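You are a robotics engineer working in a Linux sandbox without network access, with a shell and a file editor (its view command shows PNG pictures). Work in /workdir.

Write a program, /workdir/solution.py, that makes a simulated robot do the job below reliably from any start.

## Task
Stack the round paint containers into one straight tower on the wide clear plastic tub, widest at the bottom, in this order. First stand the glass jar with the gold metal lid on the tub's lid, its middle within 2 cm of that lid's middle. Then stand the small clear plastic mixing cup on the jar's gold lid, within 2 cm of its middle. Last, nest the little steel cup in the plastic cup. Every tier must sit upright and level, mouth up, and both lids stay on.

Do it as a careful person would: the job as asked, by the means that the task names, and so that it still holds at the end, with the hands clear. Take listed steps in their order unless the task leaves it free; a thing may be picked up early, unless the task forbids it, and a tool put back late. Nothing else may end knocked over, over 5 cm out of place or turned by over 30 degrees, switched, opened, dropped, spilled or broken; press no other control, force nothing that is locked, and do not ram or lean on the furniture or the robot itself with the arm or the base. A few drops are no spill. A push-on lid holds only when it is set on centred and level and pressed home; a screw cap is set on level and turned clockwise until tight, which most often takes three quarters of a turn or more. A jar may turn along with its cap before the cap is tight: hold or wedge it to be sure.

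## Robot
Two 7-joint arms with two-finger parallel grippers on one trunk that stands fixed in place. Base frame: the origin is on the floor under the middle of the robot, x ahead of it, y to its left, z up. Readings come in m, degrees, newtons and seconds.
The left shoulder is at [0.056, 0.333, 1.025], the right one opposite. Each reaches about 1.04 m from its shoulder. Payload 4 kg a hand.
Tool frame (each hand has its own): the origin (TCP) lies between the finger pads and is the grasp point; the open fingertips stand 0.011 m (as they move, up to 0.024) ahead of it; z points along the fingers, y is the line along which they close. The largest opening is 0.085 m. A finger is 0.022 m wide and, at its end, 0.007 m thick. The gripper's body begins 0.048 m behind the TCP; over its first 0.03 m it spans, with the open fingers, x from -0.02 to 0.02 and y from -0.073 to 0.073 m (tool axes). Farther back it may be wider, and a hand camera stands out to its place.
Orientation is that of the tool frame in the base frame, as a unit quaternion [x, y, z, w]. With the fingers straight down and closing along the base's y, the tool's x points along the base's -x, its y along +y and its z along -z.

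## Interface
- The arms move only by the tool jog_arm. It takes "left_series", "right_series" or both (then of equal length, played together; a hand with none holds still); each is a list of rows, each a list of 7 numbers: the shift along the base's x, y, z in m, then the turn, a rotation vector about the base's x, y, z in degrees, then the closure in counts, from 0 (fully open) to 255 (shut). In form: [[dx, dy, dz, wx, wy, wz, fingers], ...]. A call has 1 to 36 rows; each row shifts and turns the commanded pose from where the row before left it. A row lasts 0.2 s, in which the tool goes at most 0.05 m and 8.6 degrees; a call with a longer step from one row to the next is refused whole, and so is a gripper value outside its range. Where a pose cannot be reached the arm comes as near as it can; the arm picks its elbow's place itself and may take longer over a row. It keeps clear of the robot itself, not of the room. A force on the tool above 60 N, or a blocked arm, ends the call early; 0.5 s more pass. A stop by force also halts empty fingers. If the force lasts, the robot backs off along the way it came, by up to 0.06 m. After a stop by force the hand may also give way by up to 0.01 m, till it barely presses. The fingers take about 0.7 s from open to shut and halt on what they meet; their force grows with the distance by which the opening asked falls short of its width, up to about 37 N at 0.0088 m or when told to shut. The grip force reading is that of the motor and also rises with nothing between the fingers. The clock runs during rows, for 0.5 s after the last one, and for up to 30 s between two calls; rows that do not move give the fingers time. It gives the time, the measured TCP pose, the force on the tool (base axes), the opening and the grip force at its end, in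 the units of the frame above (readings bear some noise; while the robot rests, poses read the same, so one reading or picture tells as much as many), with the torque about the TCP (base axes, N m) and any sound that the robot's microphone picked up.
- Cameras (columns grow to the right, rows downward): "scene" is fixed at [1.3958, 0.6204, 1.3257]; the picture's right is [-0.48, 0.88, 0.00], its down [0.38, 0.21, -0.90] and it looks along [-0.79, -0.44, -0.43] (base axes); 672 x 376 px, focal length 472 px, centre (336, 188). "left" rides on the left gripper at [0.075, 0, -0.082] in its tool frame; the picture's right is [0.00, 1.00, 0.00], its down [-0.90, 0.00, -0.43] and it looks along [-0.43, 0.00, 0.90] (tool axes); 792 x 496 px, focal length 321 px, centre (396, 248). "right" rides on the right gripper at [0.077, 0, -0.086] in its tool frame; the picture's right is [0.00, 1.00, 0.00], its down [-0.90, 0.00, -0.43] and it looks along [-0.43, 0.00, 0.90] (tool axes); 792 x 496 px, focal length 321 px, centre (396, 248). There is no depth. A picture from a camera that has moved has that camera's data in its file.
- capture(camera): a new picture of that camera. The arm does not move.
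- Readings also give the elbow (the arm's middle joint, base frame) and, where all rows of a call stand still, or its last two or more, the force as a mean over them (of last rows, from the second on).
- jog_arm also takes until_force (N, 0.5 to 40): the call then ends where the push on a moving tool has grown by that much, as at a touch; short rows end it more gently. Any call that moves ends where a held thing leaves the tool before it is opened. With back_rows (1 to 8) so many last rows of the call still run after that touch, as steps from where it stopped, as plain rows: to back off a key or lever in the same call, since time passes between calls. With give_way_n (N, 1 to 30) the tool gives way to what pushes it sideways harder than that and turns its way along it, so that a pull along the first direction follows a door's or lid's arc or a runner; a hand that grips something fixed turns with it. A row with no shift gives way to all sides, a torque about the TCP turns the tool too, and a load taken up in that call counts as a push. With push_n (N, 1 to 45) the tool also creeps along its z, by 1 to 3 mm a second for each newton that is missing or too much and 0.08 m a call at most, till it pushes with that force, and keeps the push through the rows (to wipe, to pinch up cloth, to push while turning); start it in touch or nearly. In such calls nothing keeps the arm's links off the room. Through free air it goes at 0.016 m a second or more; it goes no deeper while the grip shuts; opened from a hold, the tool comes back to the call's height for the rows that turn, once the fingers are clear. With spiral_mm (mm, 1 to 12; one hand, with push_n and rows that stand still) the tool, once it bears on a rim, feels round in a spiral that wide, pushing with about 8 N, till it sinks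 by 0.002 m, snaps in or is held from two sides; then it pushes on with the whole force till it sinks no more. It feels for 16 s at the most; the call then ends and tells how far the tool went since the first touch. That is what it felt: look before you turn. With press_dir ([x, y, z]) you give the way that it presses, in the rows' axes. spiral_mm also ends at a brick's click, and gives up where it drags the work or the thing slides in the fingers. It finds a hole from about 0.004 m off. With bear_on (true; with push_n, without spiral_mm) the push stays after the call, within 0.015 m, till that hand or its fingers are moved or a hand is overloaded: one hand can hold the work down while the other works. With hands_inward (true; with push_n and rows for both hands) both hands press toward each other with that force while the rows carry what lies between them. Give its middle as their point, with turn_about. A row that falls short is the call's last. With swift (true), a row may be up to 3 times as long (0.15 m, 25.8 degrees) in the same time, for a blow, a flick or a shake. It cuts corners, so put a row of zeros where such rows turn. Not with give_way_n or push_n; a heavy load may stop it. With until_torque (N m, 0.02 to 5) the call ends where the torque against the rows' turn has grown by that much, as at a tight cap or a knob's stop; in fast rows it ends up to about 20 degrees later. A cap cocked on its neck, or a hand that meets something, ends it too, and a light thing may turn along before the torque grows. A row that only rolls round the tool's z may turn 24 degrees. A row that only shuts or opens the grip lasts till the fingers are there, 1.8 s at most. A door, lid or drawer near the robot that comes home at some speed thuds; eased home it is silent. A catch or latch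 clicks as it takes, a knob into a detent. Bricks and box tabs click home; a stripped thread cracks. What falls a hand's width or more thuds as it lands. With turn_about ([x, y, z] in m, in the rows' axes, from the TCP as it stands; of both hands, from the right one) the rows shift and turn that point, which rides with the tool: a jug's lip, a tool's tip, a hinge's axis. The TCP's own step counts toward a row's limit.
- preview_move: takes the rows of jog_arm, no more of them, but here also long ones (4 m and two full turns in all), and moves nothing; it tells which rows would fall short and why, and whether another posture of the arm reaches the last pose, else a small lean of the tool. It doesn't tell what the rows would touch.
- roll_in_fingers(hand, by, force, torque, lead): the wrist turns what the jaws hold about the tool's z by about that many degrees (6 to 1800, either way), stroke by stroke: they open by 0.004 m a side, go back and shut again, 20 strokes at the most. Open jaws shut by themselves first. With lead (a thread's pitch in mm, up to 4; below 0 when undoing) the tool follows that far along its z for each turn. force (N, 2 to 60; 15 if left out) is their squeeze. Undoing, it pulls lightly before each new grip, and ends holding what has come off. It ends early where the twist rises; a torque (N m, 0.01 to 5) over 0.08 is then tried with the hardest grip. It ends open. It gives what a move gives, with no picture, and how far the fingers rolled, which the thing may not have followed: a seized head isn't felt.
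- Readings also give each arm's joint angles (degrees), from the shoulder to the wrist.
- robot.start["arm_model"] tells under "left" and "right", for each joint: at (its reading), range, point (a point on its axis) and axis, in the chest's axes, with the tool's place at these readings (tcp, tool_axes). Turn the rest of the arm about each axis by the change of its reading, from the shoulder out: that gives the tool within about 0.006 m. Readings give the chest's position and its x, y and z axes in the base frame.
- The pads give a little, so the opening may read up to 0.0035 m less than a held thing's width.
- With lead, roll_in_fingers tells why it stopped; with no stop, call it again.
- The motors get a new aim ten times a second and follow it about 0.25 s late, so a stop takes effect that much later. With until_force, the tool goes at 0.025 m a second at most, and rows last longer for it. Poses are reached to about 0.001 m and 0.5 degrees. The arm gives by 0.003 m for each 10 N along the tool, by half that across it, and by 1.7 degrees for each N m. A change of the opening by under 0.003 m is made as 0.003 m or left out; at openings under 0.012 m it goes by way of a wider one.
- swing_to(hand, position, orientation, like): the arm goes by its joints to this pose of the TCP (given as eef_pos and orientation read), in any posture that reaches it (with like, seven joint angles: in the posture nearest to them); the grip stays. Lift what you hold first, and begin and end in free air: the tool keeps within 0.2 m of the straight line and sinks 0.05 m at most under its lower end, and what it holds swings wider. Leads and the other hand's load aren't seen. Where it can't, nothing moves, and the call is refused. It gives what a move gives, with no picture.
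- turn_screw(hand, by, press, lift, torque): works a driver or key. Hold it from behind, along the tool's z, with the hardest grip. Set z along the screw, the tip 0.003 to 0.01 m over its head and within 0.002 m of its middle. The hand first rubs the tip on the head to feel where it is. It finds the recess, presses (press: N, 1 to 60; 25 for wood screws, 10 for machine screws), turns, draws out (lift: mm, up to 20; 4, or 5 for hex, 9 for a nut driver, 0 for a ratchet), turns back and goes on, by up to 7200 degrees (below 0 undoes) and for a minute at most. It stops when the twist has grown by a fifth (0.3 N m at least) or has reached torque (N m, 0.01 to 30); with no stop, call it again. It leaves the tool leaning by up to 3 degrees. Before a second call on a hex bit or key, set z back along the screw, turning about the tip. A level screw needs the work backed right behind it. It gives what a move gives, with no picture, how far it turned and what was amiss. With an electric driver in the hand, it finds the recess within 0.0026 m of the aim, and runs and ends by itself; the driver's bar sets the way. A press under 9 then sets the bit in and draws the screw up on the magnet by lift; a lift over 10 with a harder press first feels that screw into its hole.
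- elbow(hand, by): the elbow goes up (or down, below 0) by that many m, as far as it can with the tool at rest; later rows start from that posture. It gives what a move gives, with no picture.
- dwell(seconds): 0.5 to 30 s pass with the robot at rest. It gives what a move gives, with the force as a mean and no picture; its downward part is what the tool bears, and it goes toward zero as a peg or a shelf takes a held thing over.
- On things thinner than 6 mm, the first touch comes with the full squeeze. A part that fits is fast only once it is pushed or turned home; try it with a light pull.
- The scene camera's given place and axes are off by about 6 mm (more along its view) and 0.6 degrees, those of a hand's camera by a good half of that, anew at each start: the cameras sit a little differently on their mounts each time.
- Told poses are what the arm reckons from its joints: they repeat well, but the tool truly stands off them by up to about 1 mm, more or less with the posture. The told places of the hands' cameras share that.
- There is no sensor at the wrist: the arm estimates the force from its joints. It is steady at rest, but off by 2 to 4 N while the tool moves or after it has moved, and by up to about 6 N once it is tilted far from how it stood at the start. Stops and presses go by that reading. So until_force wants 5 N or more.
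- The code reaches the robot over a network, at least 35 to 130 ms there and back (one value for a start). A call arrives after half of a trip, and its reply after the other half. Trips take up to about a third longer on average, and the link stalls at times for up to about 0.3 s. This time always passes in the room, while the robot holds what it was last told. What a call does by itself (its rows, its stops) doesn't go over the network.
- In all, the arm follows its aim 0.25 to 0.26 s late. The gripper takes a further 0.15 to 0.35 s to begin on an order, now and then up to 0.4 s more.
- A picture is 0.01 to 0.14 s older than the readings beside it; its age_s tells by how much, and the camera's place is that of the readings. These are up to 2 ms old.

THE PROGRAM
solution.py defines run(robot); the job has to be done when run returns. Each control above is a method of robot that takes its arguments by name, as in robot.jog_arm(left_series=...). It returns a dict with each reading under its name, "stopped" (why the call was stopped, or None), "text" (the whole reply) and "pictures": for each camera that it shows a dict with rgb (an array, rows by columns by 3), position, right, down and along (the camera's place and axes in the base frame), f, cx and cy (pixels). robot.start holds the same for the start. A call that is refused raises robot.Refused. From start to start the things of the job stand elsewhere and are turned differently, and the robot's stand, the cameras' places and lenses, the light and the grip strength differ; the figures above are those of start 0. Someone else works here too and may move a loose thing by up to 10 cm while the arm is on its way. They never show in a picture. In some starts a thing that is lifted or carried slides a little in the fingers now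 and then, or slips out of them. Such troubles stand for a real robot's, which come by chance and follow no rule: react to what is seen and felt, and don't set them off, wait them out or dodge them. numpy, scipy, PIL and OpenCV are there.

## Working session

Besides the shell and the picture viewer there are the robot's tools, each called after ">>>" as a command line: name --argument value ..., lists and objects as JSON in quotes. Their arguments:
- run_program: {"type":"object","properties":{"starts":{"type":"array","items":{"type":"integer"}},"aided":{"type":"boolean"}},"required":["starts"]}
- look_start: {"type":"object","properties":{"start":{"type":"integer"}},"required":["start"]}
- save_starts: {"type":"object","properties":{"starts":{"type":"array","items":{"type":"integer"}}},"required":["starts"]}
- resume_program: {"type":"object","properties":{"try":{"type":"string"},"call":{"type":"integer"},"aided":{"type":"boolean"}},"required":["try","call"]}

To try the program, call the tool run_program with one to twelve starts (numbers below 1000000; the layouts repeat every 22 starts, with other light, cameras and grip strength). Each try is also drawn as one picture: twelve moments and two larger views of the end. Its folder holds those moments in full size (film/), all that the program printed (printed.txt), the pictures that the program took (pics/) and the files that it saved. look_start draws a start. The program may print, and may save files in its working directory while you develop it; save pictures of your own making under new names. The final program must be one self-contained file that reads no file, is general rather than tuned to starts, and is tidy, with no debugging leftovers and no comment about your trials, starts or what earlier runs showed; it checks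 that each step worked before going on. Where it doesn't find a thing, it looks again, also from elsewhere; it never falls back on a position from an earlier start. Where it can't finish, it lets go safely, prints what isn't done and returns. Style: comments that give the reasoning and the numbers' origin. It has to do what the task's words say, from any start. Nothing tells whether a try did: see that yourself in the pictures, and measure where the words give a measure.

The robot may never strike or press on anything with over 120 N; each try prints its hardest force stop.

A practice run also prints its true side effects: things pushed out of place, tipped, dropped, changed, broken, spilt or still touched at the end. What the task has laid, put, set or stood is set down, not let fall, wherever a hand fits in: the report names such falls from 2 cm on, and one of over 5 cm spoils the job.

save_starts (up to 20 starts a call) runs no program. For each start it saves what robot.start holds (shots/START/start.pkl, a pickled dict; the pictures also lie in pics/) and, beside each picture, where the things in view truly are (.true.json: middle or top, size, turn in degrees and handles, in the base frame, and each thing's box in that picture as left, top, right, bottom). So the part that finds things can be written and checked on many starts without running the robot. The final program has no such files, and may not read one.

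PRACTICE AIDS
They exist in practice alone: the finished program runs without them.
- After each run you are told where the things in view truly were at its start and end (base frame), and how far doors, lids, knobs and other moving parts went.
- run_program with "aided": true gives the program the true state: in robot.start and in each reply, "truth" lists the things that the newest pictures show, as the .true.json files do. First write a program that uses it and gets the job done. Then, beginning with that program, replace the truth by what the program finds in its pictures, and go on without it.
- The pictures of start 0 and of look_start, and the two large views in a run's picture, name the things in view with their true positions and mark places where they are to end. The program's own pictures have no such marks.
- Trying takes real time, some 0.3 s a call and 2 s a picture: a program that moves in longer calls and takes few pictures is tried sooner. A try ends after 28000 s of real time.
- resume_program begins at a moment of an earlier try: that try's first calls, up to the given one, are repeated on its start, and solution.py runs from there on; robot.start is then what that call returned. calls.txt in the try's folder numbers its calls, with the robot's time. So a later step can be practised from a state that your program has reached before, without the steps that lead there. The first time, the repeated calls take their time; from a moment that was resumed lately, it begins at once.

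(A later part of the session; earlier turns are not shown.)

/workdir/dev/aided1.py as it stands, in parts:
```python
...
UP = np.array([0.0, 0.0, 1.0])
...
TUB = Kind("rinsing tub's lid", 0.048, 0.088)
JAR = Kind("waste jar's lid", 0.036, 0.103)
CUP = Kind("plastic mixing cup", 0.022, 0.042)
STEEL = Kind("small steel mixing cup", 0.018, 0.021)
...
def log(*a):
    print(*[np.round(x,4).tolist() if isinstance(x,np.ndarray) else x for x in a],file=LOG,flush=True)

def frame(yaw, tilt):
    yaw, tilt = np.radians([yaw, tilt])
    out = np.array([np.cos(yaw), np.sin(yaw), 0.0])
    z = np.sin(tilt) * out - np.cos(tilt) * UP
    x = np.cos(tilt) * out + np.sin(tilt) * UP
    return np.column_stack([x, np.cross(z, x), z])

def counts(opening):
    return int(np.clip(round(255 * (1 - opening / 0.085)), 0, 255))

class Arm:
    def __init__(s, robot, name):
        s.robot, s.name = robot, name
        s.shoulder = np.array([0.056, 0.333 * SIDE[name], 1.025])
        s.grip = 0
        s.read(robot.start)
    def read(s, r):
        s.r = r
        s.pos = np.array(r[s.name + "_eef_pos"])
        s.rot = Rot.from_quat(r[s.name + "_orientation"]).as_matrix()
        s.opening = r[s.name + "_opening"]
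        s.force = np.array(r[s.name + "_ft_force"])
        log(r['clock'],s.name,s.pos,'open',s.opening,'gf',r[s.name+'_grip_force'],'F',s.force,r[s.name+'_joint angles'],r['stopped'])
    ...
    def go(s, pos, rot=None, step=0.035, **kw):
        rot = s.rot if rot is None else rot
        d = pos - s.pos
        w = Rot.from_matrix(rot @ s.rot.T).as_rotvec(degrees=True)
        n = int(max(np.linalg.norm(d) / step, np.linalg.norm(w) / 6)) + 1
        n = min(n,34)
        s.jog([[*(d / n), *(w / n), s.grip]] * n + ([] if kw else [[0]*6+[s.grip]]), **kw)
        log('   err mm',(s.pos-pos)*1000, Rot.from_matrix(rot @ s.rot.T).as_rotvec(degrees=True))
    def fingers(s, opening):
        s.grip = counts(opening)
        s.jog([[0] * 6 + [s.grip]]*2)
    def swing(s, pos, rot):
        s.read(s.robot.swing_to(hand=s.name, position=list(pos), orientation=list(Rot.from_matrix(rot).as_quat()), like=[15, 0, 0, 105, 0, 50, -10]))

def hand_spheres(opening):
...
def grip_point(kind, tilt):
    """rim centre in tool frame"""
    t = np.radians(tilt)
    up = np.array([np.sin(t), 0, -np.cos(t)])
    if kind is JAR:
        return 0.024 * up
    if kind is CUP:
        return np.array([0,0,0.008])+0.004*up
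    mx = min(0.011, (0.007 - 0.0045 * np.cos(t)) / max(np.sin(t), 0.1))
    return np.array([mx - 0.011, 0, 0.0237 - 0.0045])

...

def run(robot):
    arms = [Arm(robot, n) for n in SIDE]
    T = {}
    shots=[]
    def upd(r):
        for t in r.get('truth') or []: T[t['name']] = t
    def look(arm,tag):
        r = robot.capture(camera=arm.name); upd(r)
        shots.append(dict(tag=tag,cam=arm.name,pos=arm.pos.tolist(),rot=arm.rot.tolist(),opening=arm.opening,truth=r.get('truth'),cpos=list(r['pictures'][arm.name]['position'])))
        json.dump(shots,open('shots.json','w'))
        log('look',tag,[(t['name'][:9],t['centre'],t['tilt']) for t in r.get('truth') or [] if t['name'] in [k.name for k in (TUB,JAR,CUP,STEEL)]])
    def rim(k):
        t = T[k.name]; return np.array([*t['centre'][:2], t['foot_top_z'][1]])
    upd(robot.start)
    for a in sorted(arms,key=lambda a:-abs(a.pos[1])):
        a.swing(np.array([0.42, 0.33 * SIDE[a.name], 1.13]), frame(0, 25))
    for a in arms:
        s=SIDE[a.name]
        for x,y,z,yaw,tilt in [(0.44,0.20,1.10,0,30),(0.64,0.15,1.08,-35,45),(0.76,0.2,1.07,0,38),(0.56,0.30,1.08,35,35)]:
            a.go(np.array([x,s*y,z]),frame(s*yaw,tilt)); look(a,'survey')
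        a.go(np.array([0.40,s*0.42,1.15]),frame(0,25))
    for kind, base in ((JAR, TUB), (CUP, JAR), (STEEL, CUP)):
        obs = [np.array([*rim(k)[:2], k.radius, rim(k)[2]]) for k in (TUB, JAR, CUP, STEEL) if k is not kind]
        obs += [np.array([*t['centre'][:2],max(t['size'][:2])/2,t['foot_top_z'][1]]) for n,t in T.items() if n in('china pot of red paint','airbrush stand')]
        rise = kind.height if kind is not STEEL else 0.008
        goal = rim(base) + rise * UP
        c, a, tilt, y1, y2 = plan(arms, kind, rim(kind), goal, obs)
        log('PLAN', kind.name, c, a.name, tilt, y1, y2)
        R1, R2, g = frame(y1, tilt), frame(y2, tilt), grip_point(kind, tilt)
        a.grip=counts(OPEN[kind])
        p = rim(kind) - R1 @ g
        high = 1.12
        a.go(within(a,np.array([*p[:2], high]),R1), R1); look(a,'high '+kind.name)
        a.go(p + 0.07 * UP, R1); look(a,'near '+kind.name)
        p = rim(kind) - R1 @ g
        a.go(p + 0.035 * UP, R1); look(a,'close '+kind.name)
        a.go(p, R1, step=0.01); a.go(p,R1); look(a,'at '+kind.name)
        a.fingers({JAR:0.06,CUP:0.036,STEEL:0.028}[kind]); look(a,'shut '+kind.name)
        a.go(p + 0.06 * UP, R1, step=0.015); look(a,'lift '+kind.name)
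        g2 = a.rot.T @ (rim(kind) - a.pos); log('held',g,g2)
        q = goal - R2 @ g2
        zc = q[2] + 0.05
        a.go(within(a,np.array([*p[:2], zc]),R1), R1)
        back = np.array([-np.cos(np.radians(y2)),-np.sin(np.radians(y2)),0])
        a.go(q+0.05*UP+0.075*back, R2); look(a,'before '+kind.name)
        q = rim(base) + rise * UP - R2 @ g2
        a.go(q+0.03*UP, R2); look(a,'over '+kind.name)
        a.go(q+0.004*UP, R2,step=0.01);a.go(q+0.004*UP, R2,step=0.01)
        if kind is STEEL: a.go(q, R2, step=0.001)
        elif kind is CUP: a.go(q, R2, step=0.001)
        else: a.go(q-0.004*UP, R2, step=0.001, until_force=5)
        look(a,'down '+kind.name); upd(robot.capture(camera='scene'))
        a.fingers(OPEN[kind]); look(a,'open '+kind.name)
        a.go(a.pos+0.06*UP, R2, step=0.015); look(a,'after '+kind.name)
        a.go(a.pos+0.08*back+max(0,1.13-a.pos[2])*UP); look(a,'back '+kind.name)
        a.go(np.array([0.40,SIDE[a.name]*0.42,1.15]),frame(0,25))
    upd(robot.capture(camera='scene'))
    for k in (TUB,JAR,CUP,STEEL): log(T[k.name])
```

View /tmp/m.png

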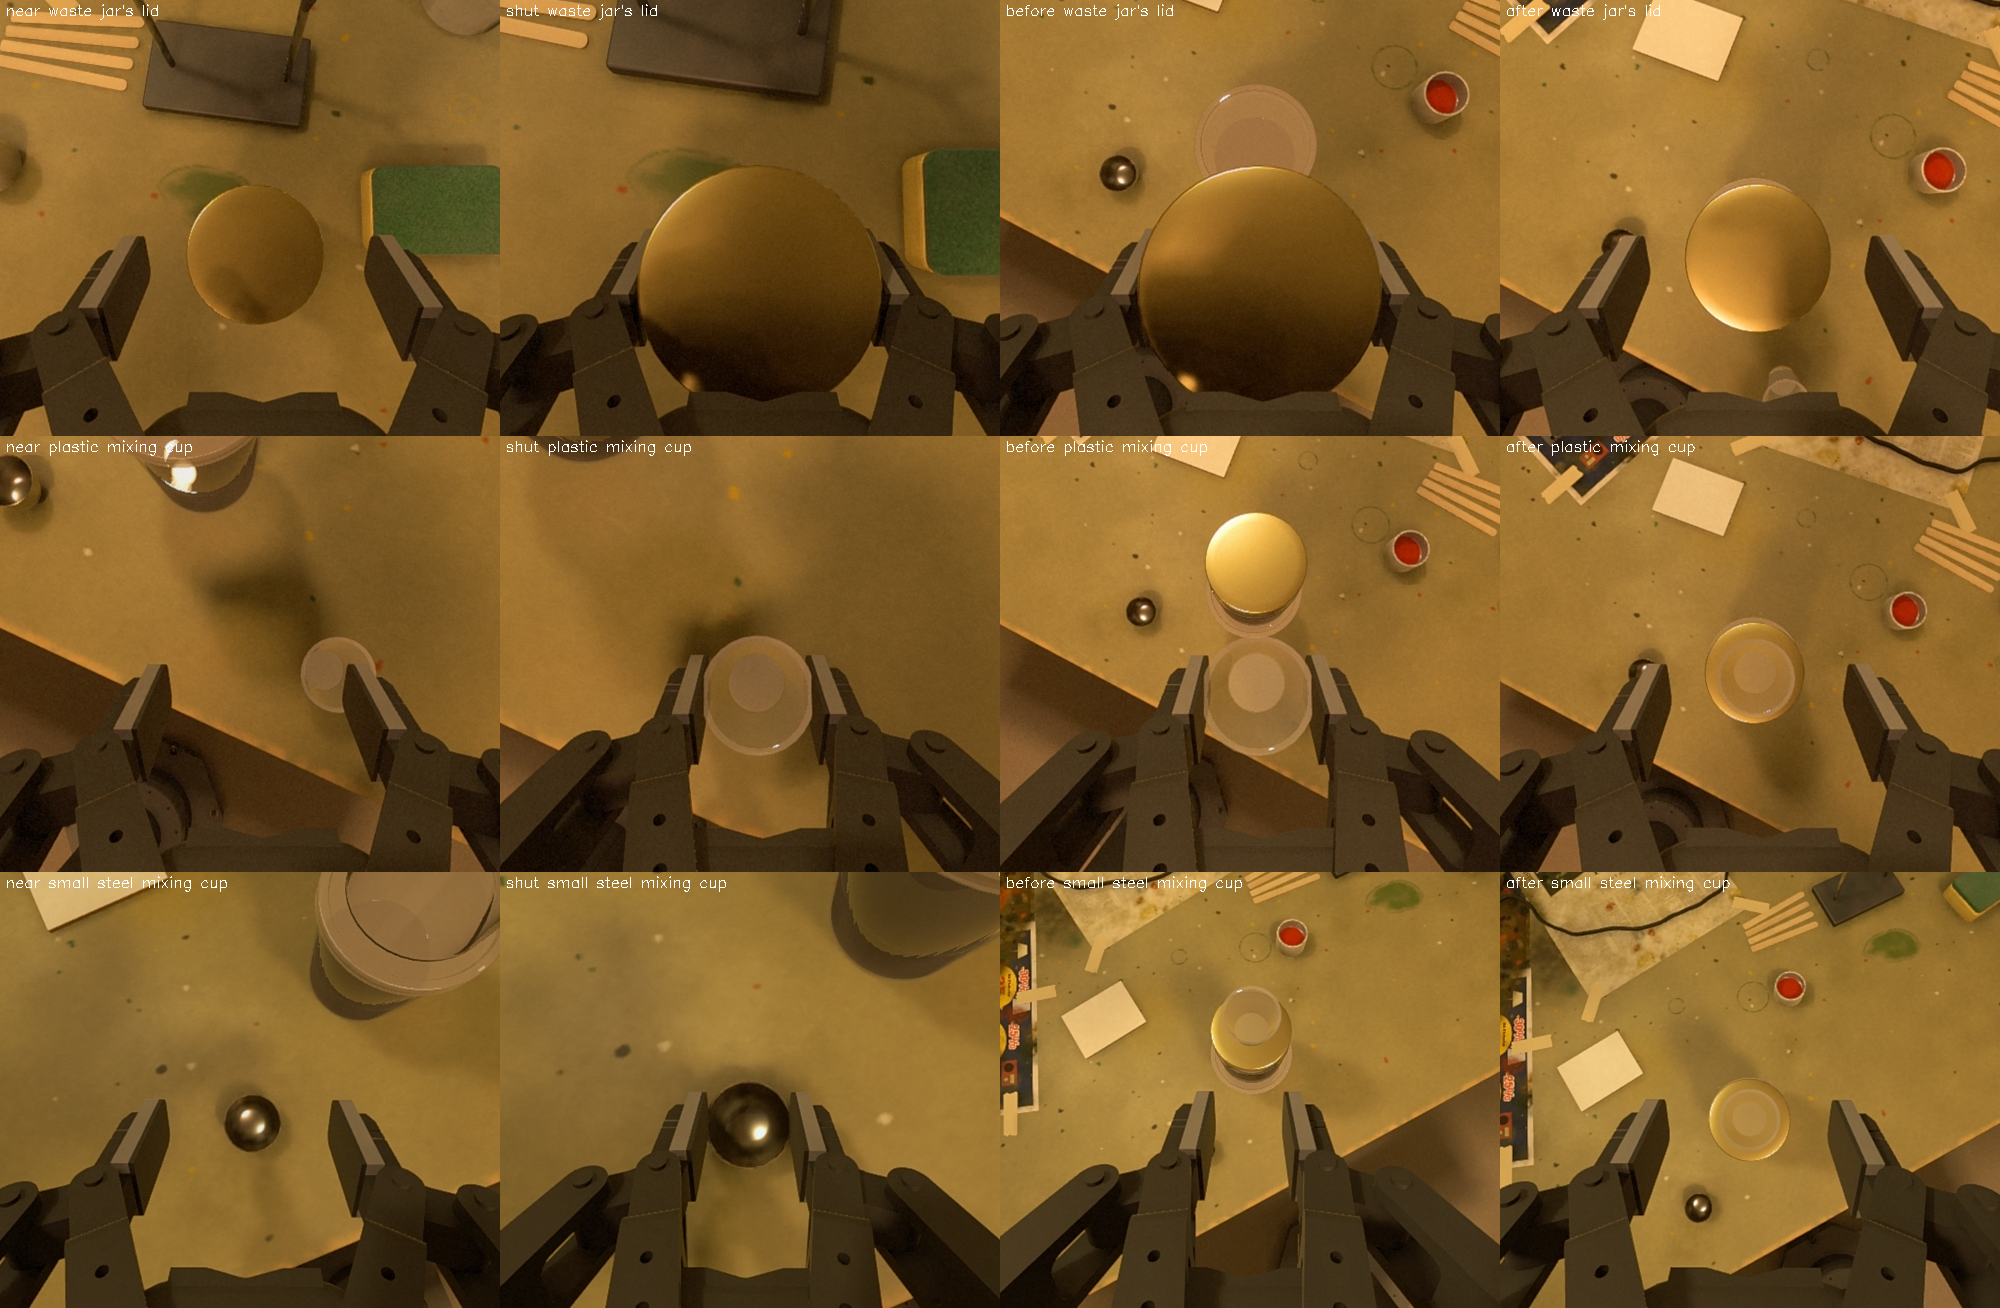

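```bash
cd /workdir; grep -n "100.2\|103.4" runs/005_start2/calls.txt
python3 - <<'E'
s=open('dev/aided1.py').read()
s=s[:s.index('def run(robot)')]
s=s.replace('''        s.read(robot.start)
''','''        s.read(robot.start); s.aim,s.aimr=s.pos,s.rot
''').replace('''        rot = s.rot if rot is None else rot
        d = pos - s.pos
        w = Rot.from_matrix(rot @ s.rot.T)''','''        rot = s.aimr if rot is None else rot
        d = pos - s.aim
        w = Rot.from_matrix(rot @ s.aimr.T)''').replace('''        log('   err mm',''','''        s.aim,s.aimr=(s.pos,s.rot) if s.r['stopped'] else (pos,rot)
        log('   err mm',''').replace('''50, -10]))
''','''50, -10])); s.aim,s.aimr=s.pos,s.rot
''')
open('dev/base1.py','w').write(s)
s+='''
def run(robot):
    a=Arm(robot,'left');T={}
    def look(tag,cam='left'):
        r=robot.capture(camera=cam)
        for t in r['truth']: T[t['name']]=t
        t=T[STEEL.name];log('LOOK',tag,t['centre'],t['tilt'],t['foot_top_z'],a.opening,T.get(CUP.name,{}).get('centre'))
    def rim(k):
        t = T[k.name]; return np.array([*t['centre'][:2], t['foot_top_z'][1]])
    R=frame(-21,35);a.grip=counts(0.06)
    a.go(np.array([0.62,0.113,1.1]),R);a.go(np.array([0.62,0.113,0.9]),R);look('0')
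    for mx,mz,w in [(0.008,0.009,0.028),(0.006,0.007,0.028),(0.004,0.007,0.028),(0.006,0.006,0.033),(0.008,0.008,0.033)]:
        g=np.array([mx-0.011,0,0.0237-mz]);p=rim(STEEL)-R@g
        a.go(p+0.02*UP);a.go(p,step=0.01);a.fingers(w);look(f'shut {mx} {mz} {w}')
        a.go(p+0.02*UP,step=0.005);look('lift')
        if mx==0.008 and mz==0.008: break
        a.go(p+0.0005*UP,step=0.005);a.fingers(0.06);a.go(p+0.03*UP);look('back')
    a.go(np.array([*p[:2],1.10]));look('high')
    q=rim(CUP)+0.0125*UP-R@g
    a.go(q+0.03*UP);a.go(q,step=0.005);look('down');look('s','scene')
    a.fingers(0.05);look('open');a.go(q+0.04*UP,step=0.01);look('after');look('s','scene')
    a.go(q+np.array([-0.07,0.03,0.04]));look('side')
    log(T[STEEL.name],T[CUP.name])
'''
open('solution.py','w').write(s)
E
```

```text
80:80 100.2 s jog_arm
81:81 103.4 s jog_arm
```

>>> resume_program --try "005_start2" --call 80 --aided true

```text
start 2: the program ran to its end; ended at 165 s after 62 calls; force stops 0; side effects: none; picture: runs/006_start2/film.png
truly, at the start (base frame, m): waste paint jar middle [0.81, -0.359, 0.85], turned 100.0 degrees; rinsing tub's lid middle [0.701, -0.002, 0.887], turned -18.0 degrees; plastic mixing cup middle [0.578, -0.097, 0.821], turned 61.0 degrees; waste jar's lid middle [0.81, -0.359, 0.897], turned 100.0 degrees; small steel mixing cup middle [0.627, 0.111, 0.81], turned -9.0 degrees
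truly, at the end (base frame, m): waste paint jar middle [0.701, -0.003, 0.938], turned 118.0 degrees; rinsing tub's lid middle [0.701, -0.002, 0.887], turned -18.0 degrees; plastic mixing cup middle [0.703, -0.005, 1.012], turned 63.0 degrees; waste jar's lid middle [0.701, -0.003, 0.985], turned 118.0 degrees; small steel mixing cup middle [0.702, -0.004, 1.02], turned -8.0 degrees; rinsing tub middle [0.701, -0.002, 0.843], turned -18.0 degrees; china pot of red paint middle [0.84, -0.14, 0.815], turned -90.0 degrees; white test panel middle [0.86, 0.16, 0.802], turned -84.0 degrees
```

```bash
cd /workdir; grep -B2 LOOK runs/006_start2/log.txt | grep -v "^--" | cut -c1-110 | grep -v "err mm" | tail -42; grep "err mm" runs/006_start2/log.txt | cut -c1-40 | head -12; tail -1 runs/006_start2/log.txt; cd runs/006_start2/pics; python3 -c "
import glob,cv2,numpy as np
f=sorted(glob.glob('*left.png'))[-4:]
cv2.imwrite('/tmp/m.png',np.hstack([cv2.resize(cv2.imread(x)[150:450,275:525],None,fx=2,fy=2) for x in f]))"
```

```text
105.2 left [0.6186, 0.1129, 0.8995] open 0.0604 gf 0.0 F [-0.2, -1.1, -0.5] [28.2, 30.4, 10.0, 108.3, -37.8, 8
LOOK 0 [0.627, 0.111, 0.81] 0 [0.8, 0.821] 0.0604 [0.702, -0.003, 1.012]
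110.1 left [0.6207, 0.1134, 0.8345] open 0.0364 gf 22.3 F [-0.7, -2.7, 0.6] [17.3, 38.3, -5.3, 110.4, -36.9, -
LOOK shut 0.008 0.009 0.028 [0.627, 0.112, 0.811] 1 [0.8, 0.821] 0.0364 [0.702, -0.003, 1.012]
112.0 left [0.6207, 0.1127, 0.8546] open 0.0364 gf 22.3 F [-0.4, -2.2, -0.4] [20.4, 35.6, -0.9, 109.8, -37.7, 
LOOK lift [0.628, 0.111, 0.831] 1 [0.82, 0.842] 0.0364 [0.702, -0.003, 1.012]
116.1 left [0.6211, 0.1128, 0.8656] open 0.0604 gf 0.0 F [-1.8, -3.1, 0.8] [22.1, 34.3, 1.6, 109.4, -37.7, 1.5
LOOK back [0.627, 0.112, 0.81] 0 [0.8, 0.821] 0.0604 [0.702, -0.003, 1.012]
120.5 left [0.6212, 0.1136, 0.8376] open 0.0368 gf 22.4 F [-0.7, -2.3, -0.6] [17.7, 37.9, -4.6, 110.3, -36.3, 
LOOK shut 0.006 0.007 0.028 [0.628, 0.112, 0.811] 0 [0.8, 0.821] 0.0368 [0.702, -0.003, 1.012]
122.4 left [0.6216, 0.1138, 0.8572] open 0.0364 gf 22.2 F [-0.9, -2.0, -1.2] [20.5, 35.4, -0.4, 109.6, -37.0, 
LOOK lift [0.628, 0.113, 0.83] 1 [0.819, 0.841] 0.0364 [0.702, -0.003, 1.012]
126.7 left [0.6212, 0.1139, 0.8682] open 0.06 gf 0.1 F [-0.8, -2.6, -1.7] [22.2, 34.0, 1.9, 109.3, -36.8, 2.1,
LOOK back [0.627, 0.113, 0.81] 0 [0.8, 0.821] 0.06 [0.702, -0.003, 1.012]
131.3 left [0.6223, 0.1142, 0.838] open 0.0364 gf 22.1 F [-0.9, -2.5, 0.2] [17.8, 37.9, -4.2, 110.0, -35.6, -3
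LOOK shut 0.004 0.007 0.028 [0.628, 0.113, 0.81] 0 [0.8, 0.821] 0.0364 [0.702, -0.003, 1.012]
133.2 left [0.6227, 0.1142, 0.8584] open 0.0364 gf 22.6 F [-0.7, -2.6, -1.1] [20.7, 35.3, 0.0, 109.4, -36.2, 0
LOOK lift [0.628, 0.113, 0.831] 0 [0.82, 0.842] 0.0364 [0.702, -0.003, 1.012]
137.3 left [0.6229, 0.114, 0.869] open 0.06 gf 0.2 F [-1.4, -2.8, -0.1] [22.3, 34.0, 2.2, 109.0, -36.0, 2.4, 3
LOOK back [0.628, 0.114, 0.81] 0 [0.8, 0.821] 0.06 [0.702, -0.003, 1.012]
141.6 left [0.6221, 0.1159, 0.8381] open 0.0364 gf 17.7 F [-1.0, -2.3, -0.2] [17.6, 37.9, -4.3, 110.2, -34.7, 
LOOK shut 0.006 0.006 0.033 [0.628, 0.114, 0.81] 0 [0.8, 0.821] 0.0364 [0.702, -0.003, 1.012]
143.5 left [0.6216, 0.1159, 0.8577] open 0.0364 gf 17.5 F [-1.0, -2.4, -0.2] [20.3, 35.2, -0.5, 109.8, -35.3, 
LOOK lift [0.628, 0.114, 0.83] 0 [0.82, 0.841] 0.0364 [0.702, -0.003, 1.012]
147.6 left [0.621, 0.1158, 0.868] open 0.06 gf 0.0 F [-2.3, -2.6, -0.2] [21.7, 34.0, 1.6, 109.5, -35.2, 1.9, 3
LOOK back [0.628, 0.114, 0.81] 0 [0.8, 0.821] 0.06 [0.702, -0.003, 1.012]
151.6 left [0.6214, 0.1159, 0.8346] open 0.036 gf 17.7 F [-0.5, -2.8, -0.3] [17.2, 38.3, -4.9, 110.4, -33.8, -
LOOK shut 0.008 0.008 0.033 [0.628, 0.115, 0.81] 0 [0.8, 0.821] 0.036 [0.702, -0.003, 1.012]
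153.6 left [0.6212, 0.1166, 0.8546] open 0.036 gf 17.7 F [-0.9, -2.6, -1.9] [19.6, 35.6, -1.3, 109.9, -34.3, -
LOOK lift [0.628, 0.115, 0.83] 0 [0.82, 0.841] 0.036 [0.702, -0.003, 1.012]
155.8 left [0.6212, 0.1163, 1.0993] open 0.036 gf 18.1 F [-0.2, -2.1, -0.5] [45.0, 17.4, 33.3, 88.7, -18.4, 42
LOOK high [0.627, 0.115, 1.075] 0 [1.065, 1.086] 0.036 [0.702, -0.003, 1.012]
159.9 left [0.6953, -0.0005, 1.059] open 0.036 gf 18.1 F [-0.3, -3.0, -0.7] [46.5, 35.4, 32.3, 69.0, -22.1, 45
LOOK down [0.701, -0.002, 1.035] 0 [1.025, 1.046] 0.036 [0.702, -0.003, 1.012]
LOOK s [0.701, -0.002, 1.035] 0 [1.025, 1.046] 0.036 [0.702, -0.003, 1.012]
161.5 left [0.6953, -0.0005, 1.0593] open 0.05 gf 0.0 F [-0.4, -3.0, -0.5] [46.5, 35.3, 32.3, 69.0, -22.1, 45.
LOOK open [0.702, -0.004, 1.02] 5 [1.008, 1.033] 0.05 [0.703, -0.005, 1.012]
163.4 left [0.6953, -0.0008, 1.099] open 0.05 gf 0.1 F [-1.3, -2.2, -1.3] [46.1, 34.4, 32.9, 63.2, -20.7, 52.2
LOOK after [0.702, -0.004, 1.02] 5 [1.008, 1.033] 0.05 [0.703, -0.005, 1.012]
LOOK s [0.702, -0.004, 1.02] 5 [1.008, 1.033] 0.05 [0.703, -0.005, 1.012]
165.0 left [0.6245, 0.0293, 1.0988] open 0.05 gf 0.1 F [-0.7, -1.2, -0.8] [54.4, 23.7, 36.5, 80.9, -16.7, 45.0
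LOOK side [0.702, -0.004, 1.02] 5 [1.008, 1.033] 0.05 [0.703, -0.005, 1.012]
   err mm [-0.2, -0.2, -0.2] [0.046, 0.1
   err mm [-1.4, -0.1, -0.5] [0.0261, 0.
   err mm [-0.7227, -0.0409, 0.5377] [-0
   err mm [-0.7227, 0.3591, -0.3623] [0.
   err mm [-0.7227, -0.4409, -0.1623] [0
   err mm [-0.7227, 0.0591, -0.4623] [0.
   err mm [-0.3227, -0.3409, 0.8377] [0.
   err mm [-0.6812, 0.2351, -0.1477] [0.
   err mm [-0.6812, -0.2649, -0.2477] [0
   err mm [-0.2812, -0.1649, -0.3477] [0
   err mm [-0.6812, -0.1649, -0.3477] [0
   err mm [-0.6812, -0.0649, 0.6523] [0.
{'name': 'small steel mixing cup', 'centre': [0.702, -0.004, 1.02], 'size': [0.037, 0.035, 0.021], 'yaw': -8.0, 'tilt': 5, 'foot_top_z': [1.008, 1.033]} {'name': 'plastic mixing cup', 'centre': [0.703, -0.005, 1.012], 'size': [0.044, 0.042, 0.042], 'yaw': 63.0, 'tilt': 0, 'foot_top_z': [0.991, 1.033]}
```

View /tmp/m.png

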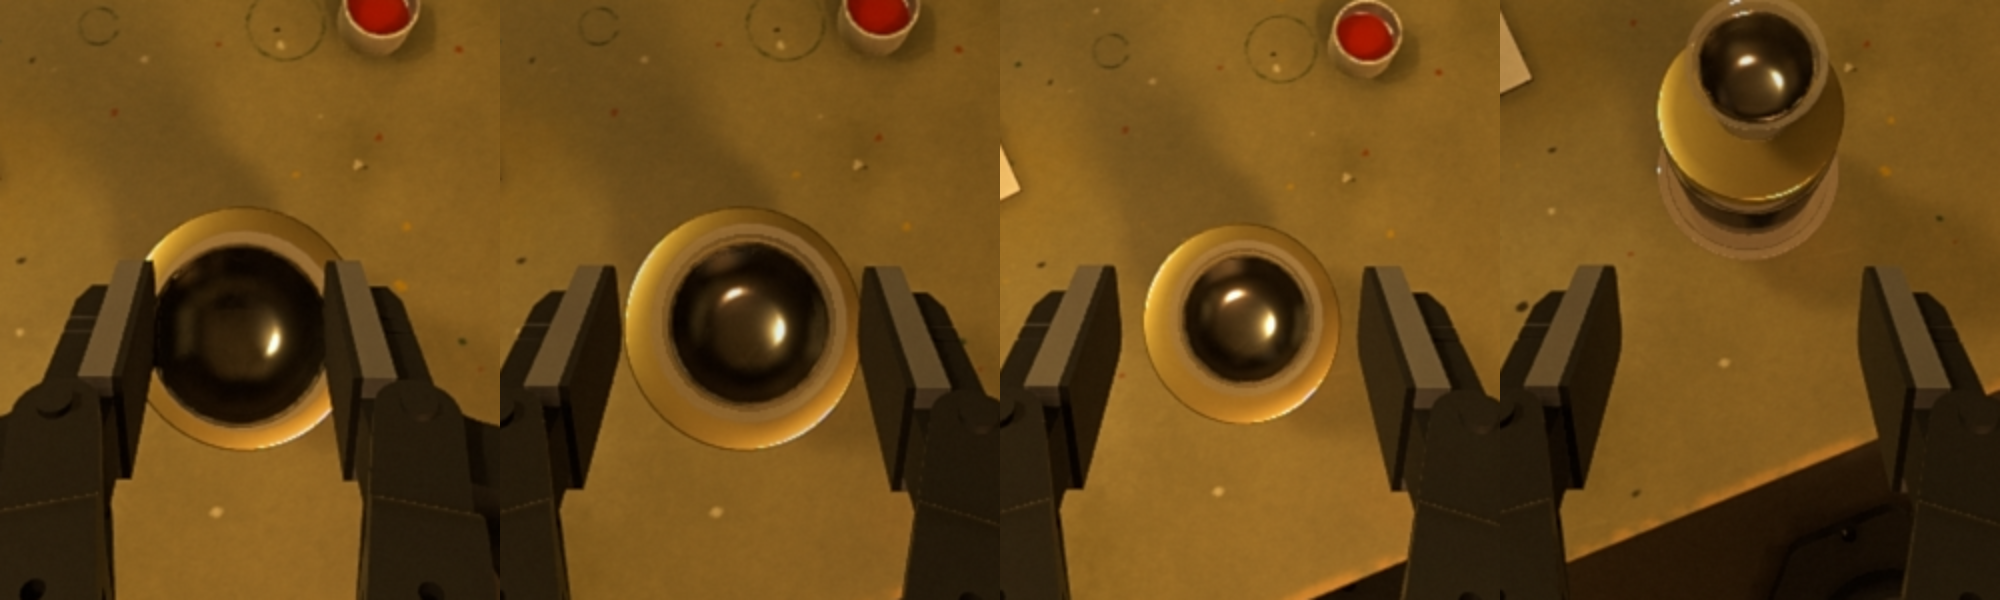

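```bash
cd /workdir; python3 - <<'E'
s=open('dev/base1.py').read()
s=s.replace('''    mx = min(0.011, (0.007 - 0.0045 * np.cos(t)) / max(np.sin(t), 0.1))
    return np.array([mx - 0.011, 0, 0.0237 - 0.0045])''','''    mx = np.clip((0.0085 - 0.0065 * np.cos(t)) / max(np.sin(t), 0.1),0.0055,0.011)
    return np.array([mx - 0.011, 0, 0.0237 - 0.0065])''')
open('dev/base1.py','w').write(s)
r=open('dev/aided1.py').read()
r=r[r.index('def run(robot)'):]
r=r.replace('''        a.go(p + 0.07 * UP, R1); look(a,'near '+kind.name)
        p = rim(kind) - R1 @ g
        a.go(p + 0.035 * UP, R1); look(a,'close '+kind.name)
        a.go(p, R1, step=0.01); a.go(p,R1); look(a,'at '+kind.name)
''','''        for k in range(4):
            a.go(p + 0.07 * UP, R1); look(a,'near '+kind.name)
            p0,p = p,rim(kind) - R1 @ g
            if np.linalg.norm(p-p0)>0.005: log('MOVED',p-p0); continue
            a.go(p + 0.035 * UP, R1); look(a,'close '+kind.name)
            p0,p = p,rim(kind) - R1 @ g
            if np.linalg.norm(p-p0)>0.005: log('MOVED late',p-p0); continue
            break
        a.go(p, R1, step=0.01); look(a,'at '+kind.name)
        g2 = a.rot.T @ (rim(kind) - a.pos)
''').replace("STEEL:0.028","STEEL:0.031").replace("else 0.008","else 0.0105").replace("a.go(q+0.004*UP, R2,step=0.01);a.go(q+0.004*UP, R2,step=0.01)","a.go(q+0.004*UP, R2,step=0.01)")
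r=r.replace("; upd(robot.capture(camera='scene'))\n","\n").replace("a.go(a.pos+0.06*UP","a.go(a.aim+0.06*UP").replace("a.go(a.pos+0.08","a.go(a.aim+0.08")
r=r.replace("        g2 = a.rot.T @ (rim(kind) - a.pos); log('held',g,g2)","        log('held',g,g2)")
r=r.replace("    for k in (TUB,JAR,CUP,STEEL): log(T[k.name])","    print([(T[k.name]['tilt']) for k in (TUB,JAR,CUP,STEEL)])")
open('solution.py','w').write(s+r); open('dev/aided2.py','w').write(s+r)
E
```

```text
(no output)
```

>>> run_program --starts '[22,23,25,26,27,30,32,41]' --aided true

```text
start 22: the program ran to its end; ended at 127 s after 102 calls; force stops 0; side effects: none; picture: runs/007_start22/film.png
truly, at the start (base frame, m): waste paint jar middle [0.616, 0.068, 0.85], turned -111.0 degrees; rinsing tub's lid middle [0.764, 0.06, 0.887], turned -65.0 degrees; plastic mixing cup middle [0.606, 0.447, 0.821], turned 132.0 degrees; waste jar's lid middle [0.616, 0.068, 0.897], turned -111.0 degrees; small steel mixing cup middle [1.001, 0.207, 0.81], turned 122.0 degrees
truly, at the end (base frame, m): waste paint jar middle [0.764, 0.062, 0.938], turned -107.0 degrees; rinsing tub's lid middle [0.764, 0.06, 0.887], turned -65.0 degrees; plastic mixing cup middle [0.762, 0.057, 1.012], turned 98.0 degrees; waste jar's lid middle [0.764, 0.062, 0.985], turned -107.0 degrees; small steel mixing cup middle [0.762, 0.056, 1.02], turned 99.0 degrees
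truly, parts that move: airbrush's paint lever turns from 0 (shut) to 22 (open) degrees: -0 at the start, -0 to -0 on the way, -0 at the end
[0, 0, 0, 6]

start 23: the program ran to its end; ended at 131 s after 102 calls; force stops 0; side effects: none; picture: runs/007_start23/film.png
truly, at the start (base frame, m): waste paint jar middle [0.652, -0.165, 0.85], turned -90.0 degrees; rinsing tub's lid middle [0.632, 0.093, 0.887], turned 1.0 degrees; plastic mixing cup middle [0.822, 0.07, 0.821], turned 9.0 degrees; waste jar's lid middle [0.652, -0.165, 0.897], turned -90.0 degrees; small steel mixing cup middle [0.828, -0.028, 0.81], turned 178.0 degrees; rinsing tub middle [0.632, 0.093, 0.843], turned 1.0 degrees
truly, at the end (base frame, m): waste paint jar middle [0.632, 0.093, 0.938], turned -72.0 degrees; rinsing tub's lid middle [0.632, 0.093, 0.887], turned 1.0 degrees; plastic mixing cup middle [0.633, 0.092, 1.012], turned 36.0 degrees; waste jar's lid middle [0.632, 0.093, 0.985], turned -72.0 degrees; small steel mixing cup middle [0.632, 0.092, 1.024], turned 164.0 degrees
[0, 0, 0, 2]

start 25: the program ran to its end; ended at 130 s after 102 calls; force stops 0; side effects: none; picture: runs/007_start25/film.png
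truly, at the start (base frame, m): waste paint jar middle [0.81, -0.239, 0.85], turned -25.0 degrees; rinsing tub's lid middle [0.719, -0.002, 0.887], turned 81.0 degrees; plastic mixing cup middle [0.596, 0.101, 0.821], turned -33.0 degrees; waste jar's lid middle [0.81, -0.239, 0.897], turned -25.0 degrees; small steel mixing cup middle [0.676, -0.102, 0.81], turned 87.0 degrees; rinsing tub middle [0.719, -0.002, 0.843], turned 81.0 degrees
truly, at the end (base frame, m): waste paint jar middle [0.718, -0.002, 0.938], turned 5.0 degrees; rinsing tub's lid middle [0.719, -0.002, 0.887], turned 81.0 degrees; plastic mixing cup middle [0.713, -0.007, 1.012], turned -27.0 degrees; waste jar's lid middle [0.718, -0.002, 0.985], turned 5.0 degrees; small steel mixing cup middle [0.714, -0.006, 1.024], turned 61.0 degrees
[0, 0, 0, 5]

start 26: the program ran to its end; ended at 138 s after 106 calls; force stops 0; side effects: none; picture: runs/007_start26/film.png
truly, at the start (base frame, m): waste paint jar middle [0.72, -0.179, 0.85], turned -31.0 degrees; rinsing tub's lid middle [0.624, 0.088, 0.887], turned -43.0 degrees; plastic mixing cup middle [0.724, 0.225, 0.821], turned -152.0 degrees; waste jar's lid middle [0.72, -0.179, 0.897], turned -31.0 degrees; small steel mixing cup middle [0.94, 0.118, 0.81], turned 138.0 degrees; rinsing tub middle [0.624, 0.088, 0.843], turned -43.0 degrees
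truly, at the end (base frame, m): waste paint jar middle [0.624, 0.088, 0.938], turned -12.0 degrees; rinsing tub's lid middle [0.624, 0.088, 0.887], turned -43.0 degrees; plastic mixing cup middle [0.627, 0.093, 1.012], turned -131.0 degrees; waste jar's lid middle [0.624, 0.088, 0.985], turned -12.0 degrees; small steel mixing cup middle [0.627, 0.093, 1.024], turned 141.0 degrees
[0, 0, 0, 4]

start 27: the program ran to its end; ended at 126 s after 102 calls; force stops 0; side effects: none; picture: runs/007_start27/film.png
truly, at the start (base frame, m): waste paint jar middle [0.465, -0.314, 0.85], turned 143.0 degrees; rinsing tub's lid middle [0.523, -0.048, 0.887], turned -97.0 degrees; plastic mixing cup middle [0.574, 0.071, 0.821], turned 156.0 degrees; waste jar's lid middle [0.465, -0.314, 0.897], turned 143.0 degrees; small steel mixing cup middle [0.847, 0.177, 0.81], turned -31.0 degrees; rinsing tub middle [0.523, -0.048, 0.843], turned -97.0 degrees
truly, at the end (base frame, m): waste paint jar middle [0.524, -0.048, 0.938], turned 162.0 degrees; rinsing tub's lid middle [0.523, -0.048, 0.887], turned -97.0 degrees; plastic mixing cup middle [0.524, -0.048, 1.012], turned -176.0 degrees; waste jar's lid middle [0.524, -0.048, 0.985], turned 162.0 degrees; small steel mixing cup middle [0.524, -0.047, 1.02], turned -68.0 degrees
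truly, parts that move: pressure regulator knob turns from 0 (shut) to 300 (open) degrees: 120 at the start, 120 to 120 on the way, 120 at the end; airbrush's paint lever turns from 0 (shut) to 22 (open) degrees: -0 at the start, -0 to -0 on the way, -0 at the end; airbrush trigger slides from 0 (shut) to 2 (open) mm: -0 at the start, -0 to -0 on the way, -0 at the end
[0, 0, 0, 4]

start 30: the program ran to its end; ended at 123 s after 102 calls; force stops 0; side effects: none; picture: runs/007_start30/film.png
truly, at the start (base frame, m): waste paint jar middle [0.47, -0.061, 0.85], turned -7.0 degrees; rinsing tub's lid middle [0.515, 0.047, 0.887], turned -87.0 degrees; plastic mixing cup middle [0.662, 0.276, 0.821], turned -84.0 degrees; waste jar's lid middle [0.47, -0.061, 0.897], turned -7.0 degrees; small steel mixing cup middle [0.845, 0.19, 0.81], turned 15.0 degrees; rinsing tub middle [0.515, 0.047, 0.843], turned -87.0 degrees; china pot of red paint middle [0.74, -0.14, 0.815], turned -90.0 degrees
truly, at the end (base frame, m): waste paint jar middle [0.516, 0.046, 0.938], turned -21.0 degrees; rinsing tub's lid middle [0.515, 0.047, 0.887], turned -87.0 degrees; plastic mixing cup middle [0.516, 0.044, 1.012], turned -110.0 degrees; waste jar's lid middle [0.516, 0.046, 0.985], turned -21.0 degrees; small steel mixing cup middle [0.515, 0.043, 1.02], turned -3.0 degrees
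truly, parts that move: airbrush's paint lever turns from 0 (shut) to 22 (open) degrees: -0 at the start, -0 to -0 on the way, -0 at the end; airbrush trigger slides from 0 (shut) to 2 (open) mm: -0 at the start, -0 to -0 on the way, -0 at the end
[0, 0, 0, 6]

start 32: the program ran to its end; ended at 135 s after 102 calls; force stops 5, the hardest at 74 N; side effects: mixing cup tipped; waste jar tipped; waste jar was dropped, not set down; mixing cup was dropped, not set down; picture: runs/007_start32/film.png
truly, at the start (base frame, m): waste paint jar middle [0.703, -0.39, 0.85], turned -160.0 degrees; rinsing tub's lid middle [0.714, -0.006, 0.887], turned -21.0 degrees; plastic mixing cup middle [0.769, 0.289, 0.821], turned 176.0 degrees; waste jar's lid middle [0.703, -0.39, 0.897], turned -160.0 degrees; small steel mixing cup middle [0.942, -0.25, 0.81], turned -171.0 degrees
truly, at the end (base frame, m): waste paint jar middle [0.692, -0.506, 0.835], turned 164.0 degrees; rinsing tub's lid middle [0.714, -0.006, 0.887], turned -21.0 degrees; plastic mixing cup middle [0.194, -0.31, 0.018], turned -160.0 degrees; waste jar's lid middle [0.679, -0.551, 0.835], turned 164.0 degrees; small steel mixing cup middle [0.809, -0.271, 0.81], turned -166.0 degrees
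[0, 91, 80, 0]

start 41: the program ran to its end; ended at 129 s after 102 calls; force stops 0; side effects: none; picture: runs/007_start41/film.png
truly, at the start (base frame, m): waste paint jar middle [0.727, -0.5, 0.85], turned 155.0 degrees; rinsing tub's lid middle [0.7, -0.024, 0.887], turned 161.0 degrees; plastic mixing cup middle [0.801, 0.004, 0.821], turned -89.0 degrees; waste jar's lid middle [0.727, -0.5, 0.897], turned 155.0 degrees; small steel mixing cup middle [0.769, -0.159, 0.81], turned 129.0 degrees; rinsing tub middle [0.7, -0.024, 0.843], turned 161.0 degrees
truly, at the end (base frame, m): waste paint jar middle [0.701, -0.024, 0.938], turned -165.0 degrees; rinsing tub's lid middle [0.7, -0.024, 0.887], turned 161.0 degrees; plastic mixing cup middle [0.701, -0.024, 1.012], turned -34.0 degrees; waste jar's lid middle [0.701, -0.024, 0.985], turned -165.0 degrees; small steel mixing cup middle [0.7, -0.023, 1.02], turned 111.0 degrees
[0, 0, 0, 6]
```

```bash
cd /workdir; sed -n '/PLAN/,$p' runs/007_start32/log.txt | grep -v "err mm" | sed -e "s/('rinsing t[^)]*)//; s/('plastic[^)]*)//; s/('small[^)]*)//" | sed -e 's/\] \[[-0-9., ]*\] /] /' | cut -c1-230 | head -24; grep -h "MOVED\|PLAN" runs/007*/log.txt | cut -c1-100| awk '{printf "%s | ", $0} NR%3==0{print ""}' | sed -E 's/([0-9]\.[0-9])[0-9]+/\1/g; s/PLAN//g; s/mixing cup//g'
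```

```text
PLAN waste jar's lid 0.0 right 30 -5.034697569351796 26.42556081478089
41.3 right [0.7026, -0.3903, 1.1182] open 0.0853 gf 0.1 F [-0.4, -4.3, -0.2] None
look high waste jar's lid [, , ('waste jar', [0.703, -0.39, 0.897], 0), ]
43.2 right [0.7019, -0.3909, 0.9478] open 0.0853 gf 0.1 F [-0.3, -2.1, 0.7] None
look near waste jar's lid [, , ('waste jar', [0.703, -0.39, 0.897], 0), ]
44.5 right [0.7022, -0.3906, 0.9128] open 0.0853 gf 0.2 F [0.1, -4.3, 0.4] None
look close waste jar's lid [, , ('waste jar', [0.703, -0.39, 0.897], 0), ]
46.1 right [0.7022, -0.3904, 0.8777] open 0.0853 gf 0.0 F [-0.4, -3.2, 0.0] None
look at waste jar's lid [, , ('waste jar', [0.703, -0.39, 0.897], 0), ]
47.5 right [0.7021, -0.3903, 0.878] open 0.0703 gf 32.7 F [-1.1, -2.7, 0.1] None
look shut waste jar's lid [, , ('waste jar', [0.703, -0.39, 0.897], 0), ]
49.4 right [0.7025, -0.3898, 0.9381] open 0.0699 gf 32.4 F [-1.2, -2.0, -1.8] None
look lift waste jar's lid [, , ('waste jar', [0.701, -0.39, 0.953], 2), ]
held [0.012, 0.0, -0.0208] [0.0133, -0.0005, -0.0215]
50.9 right [0.7025, -0.3908, 1.0149] open 0.0605 gf 0.1 F [-0.2, -3.2, 0.2] stopped in row 4 (right hand): the held thing left the tool; the commanded pose is now the measured one
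54.0 right [0.6465, -0.0394, 1.0156] open 0.0605 gf 0.1 F [-1.2, -2.7, 0.8] None
look before waste jar's lid [, , ('waste jar', [0.682, -0.552, 0.836], 90), ]
55.4 right [0.7138, -0.007, 0.9953] open 0.0601 gf 0.0 F [-0.7, -3.9, 0.6] None
look over waste jar's lid [, , ('waste jar', [0.682, -0.552, 0.836], 90), ]
56.9 right [0.7129, -0.0068, 0.97] open 0.0605 gf 0.1 F [-1.1, -3.0, 0.5] None
59.2 right [0.7134, -0.0068, 0.9619] open 0.0601 gf 0.1 F [-1.4, -2.7, 0.4] None
look down waste jar's lid [, , ('waste jar', [0.682, -0.552, 0.836], 90), ]
60.8 right [0.7134, -0.0068, 0.9618] open 0.0853 gf 0.1 F [-1.4, -2.8, 0.4] None
look open waste jar's lid [, , ('waste jar', [0.682, -0.552, 0.836], 90), ]
 waste jar's lid 0.0 left 30 -25.3 -21.0 |  plastic  0.1 left 35 11.7 -20.9 |  small steel  3.3 left 55 -7.5 -20.8 | 
 waste jar's lid 0.0 left 30 -39.8 -22.6 |  plastic  0.8 left 35 -48.9 -22.6 |  small steel  2.9 right 35 51.5 36.4 | 
 waste jar's lid 0.0 right 30 -2.8 26.5 |  plastic  0.1 left 35 -23.2 -26.8 |  small steel  1.0 right 35 50.4 26.3 | 
 waste jar's lid 0.0 right 30 13.0 36.5 |  plastic  0.6 left 30 -39.1 -23.3 | MOVED late [-0.0, -0.0, 0.0] | 
 small steel  1.7 left 45 -23.6 -22.7 |  waste jar's lid 0.0 left 30 -57.7 -39.2 |  plastic  1.5 left 30 -66.8 -39.1 | 
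 small steel  0.0 left 30 -11.1 -39.1 |  waste jar's lid 0.2 right 30 53.3 39.6 |  plastic  0.0 left 30 -5.3 -31.9 | 
 small steel  0.0 left 30 -10.2 -32.0 |  waste jar's lid 0.0 right 30 -5.0 26.4 |  plastic  3.2 right 50 41.1 -19.2 | 
 small steel  25.7 right 40 25.3 9.4 |  waste jar's lid 0.0 right 30 -13.9 25.6 |  plastic  23.5 left 60 -83.8 -28.9 | 
 small steel  0.9 right 35 43.7 25.5 | 
```

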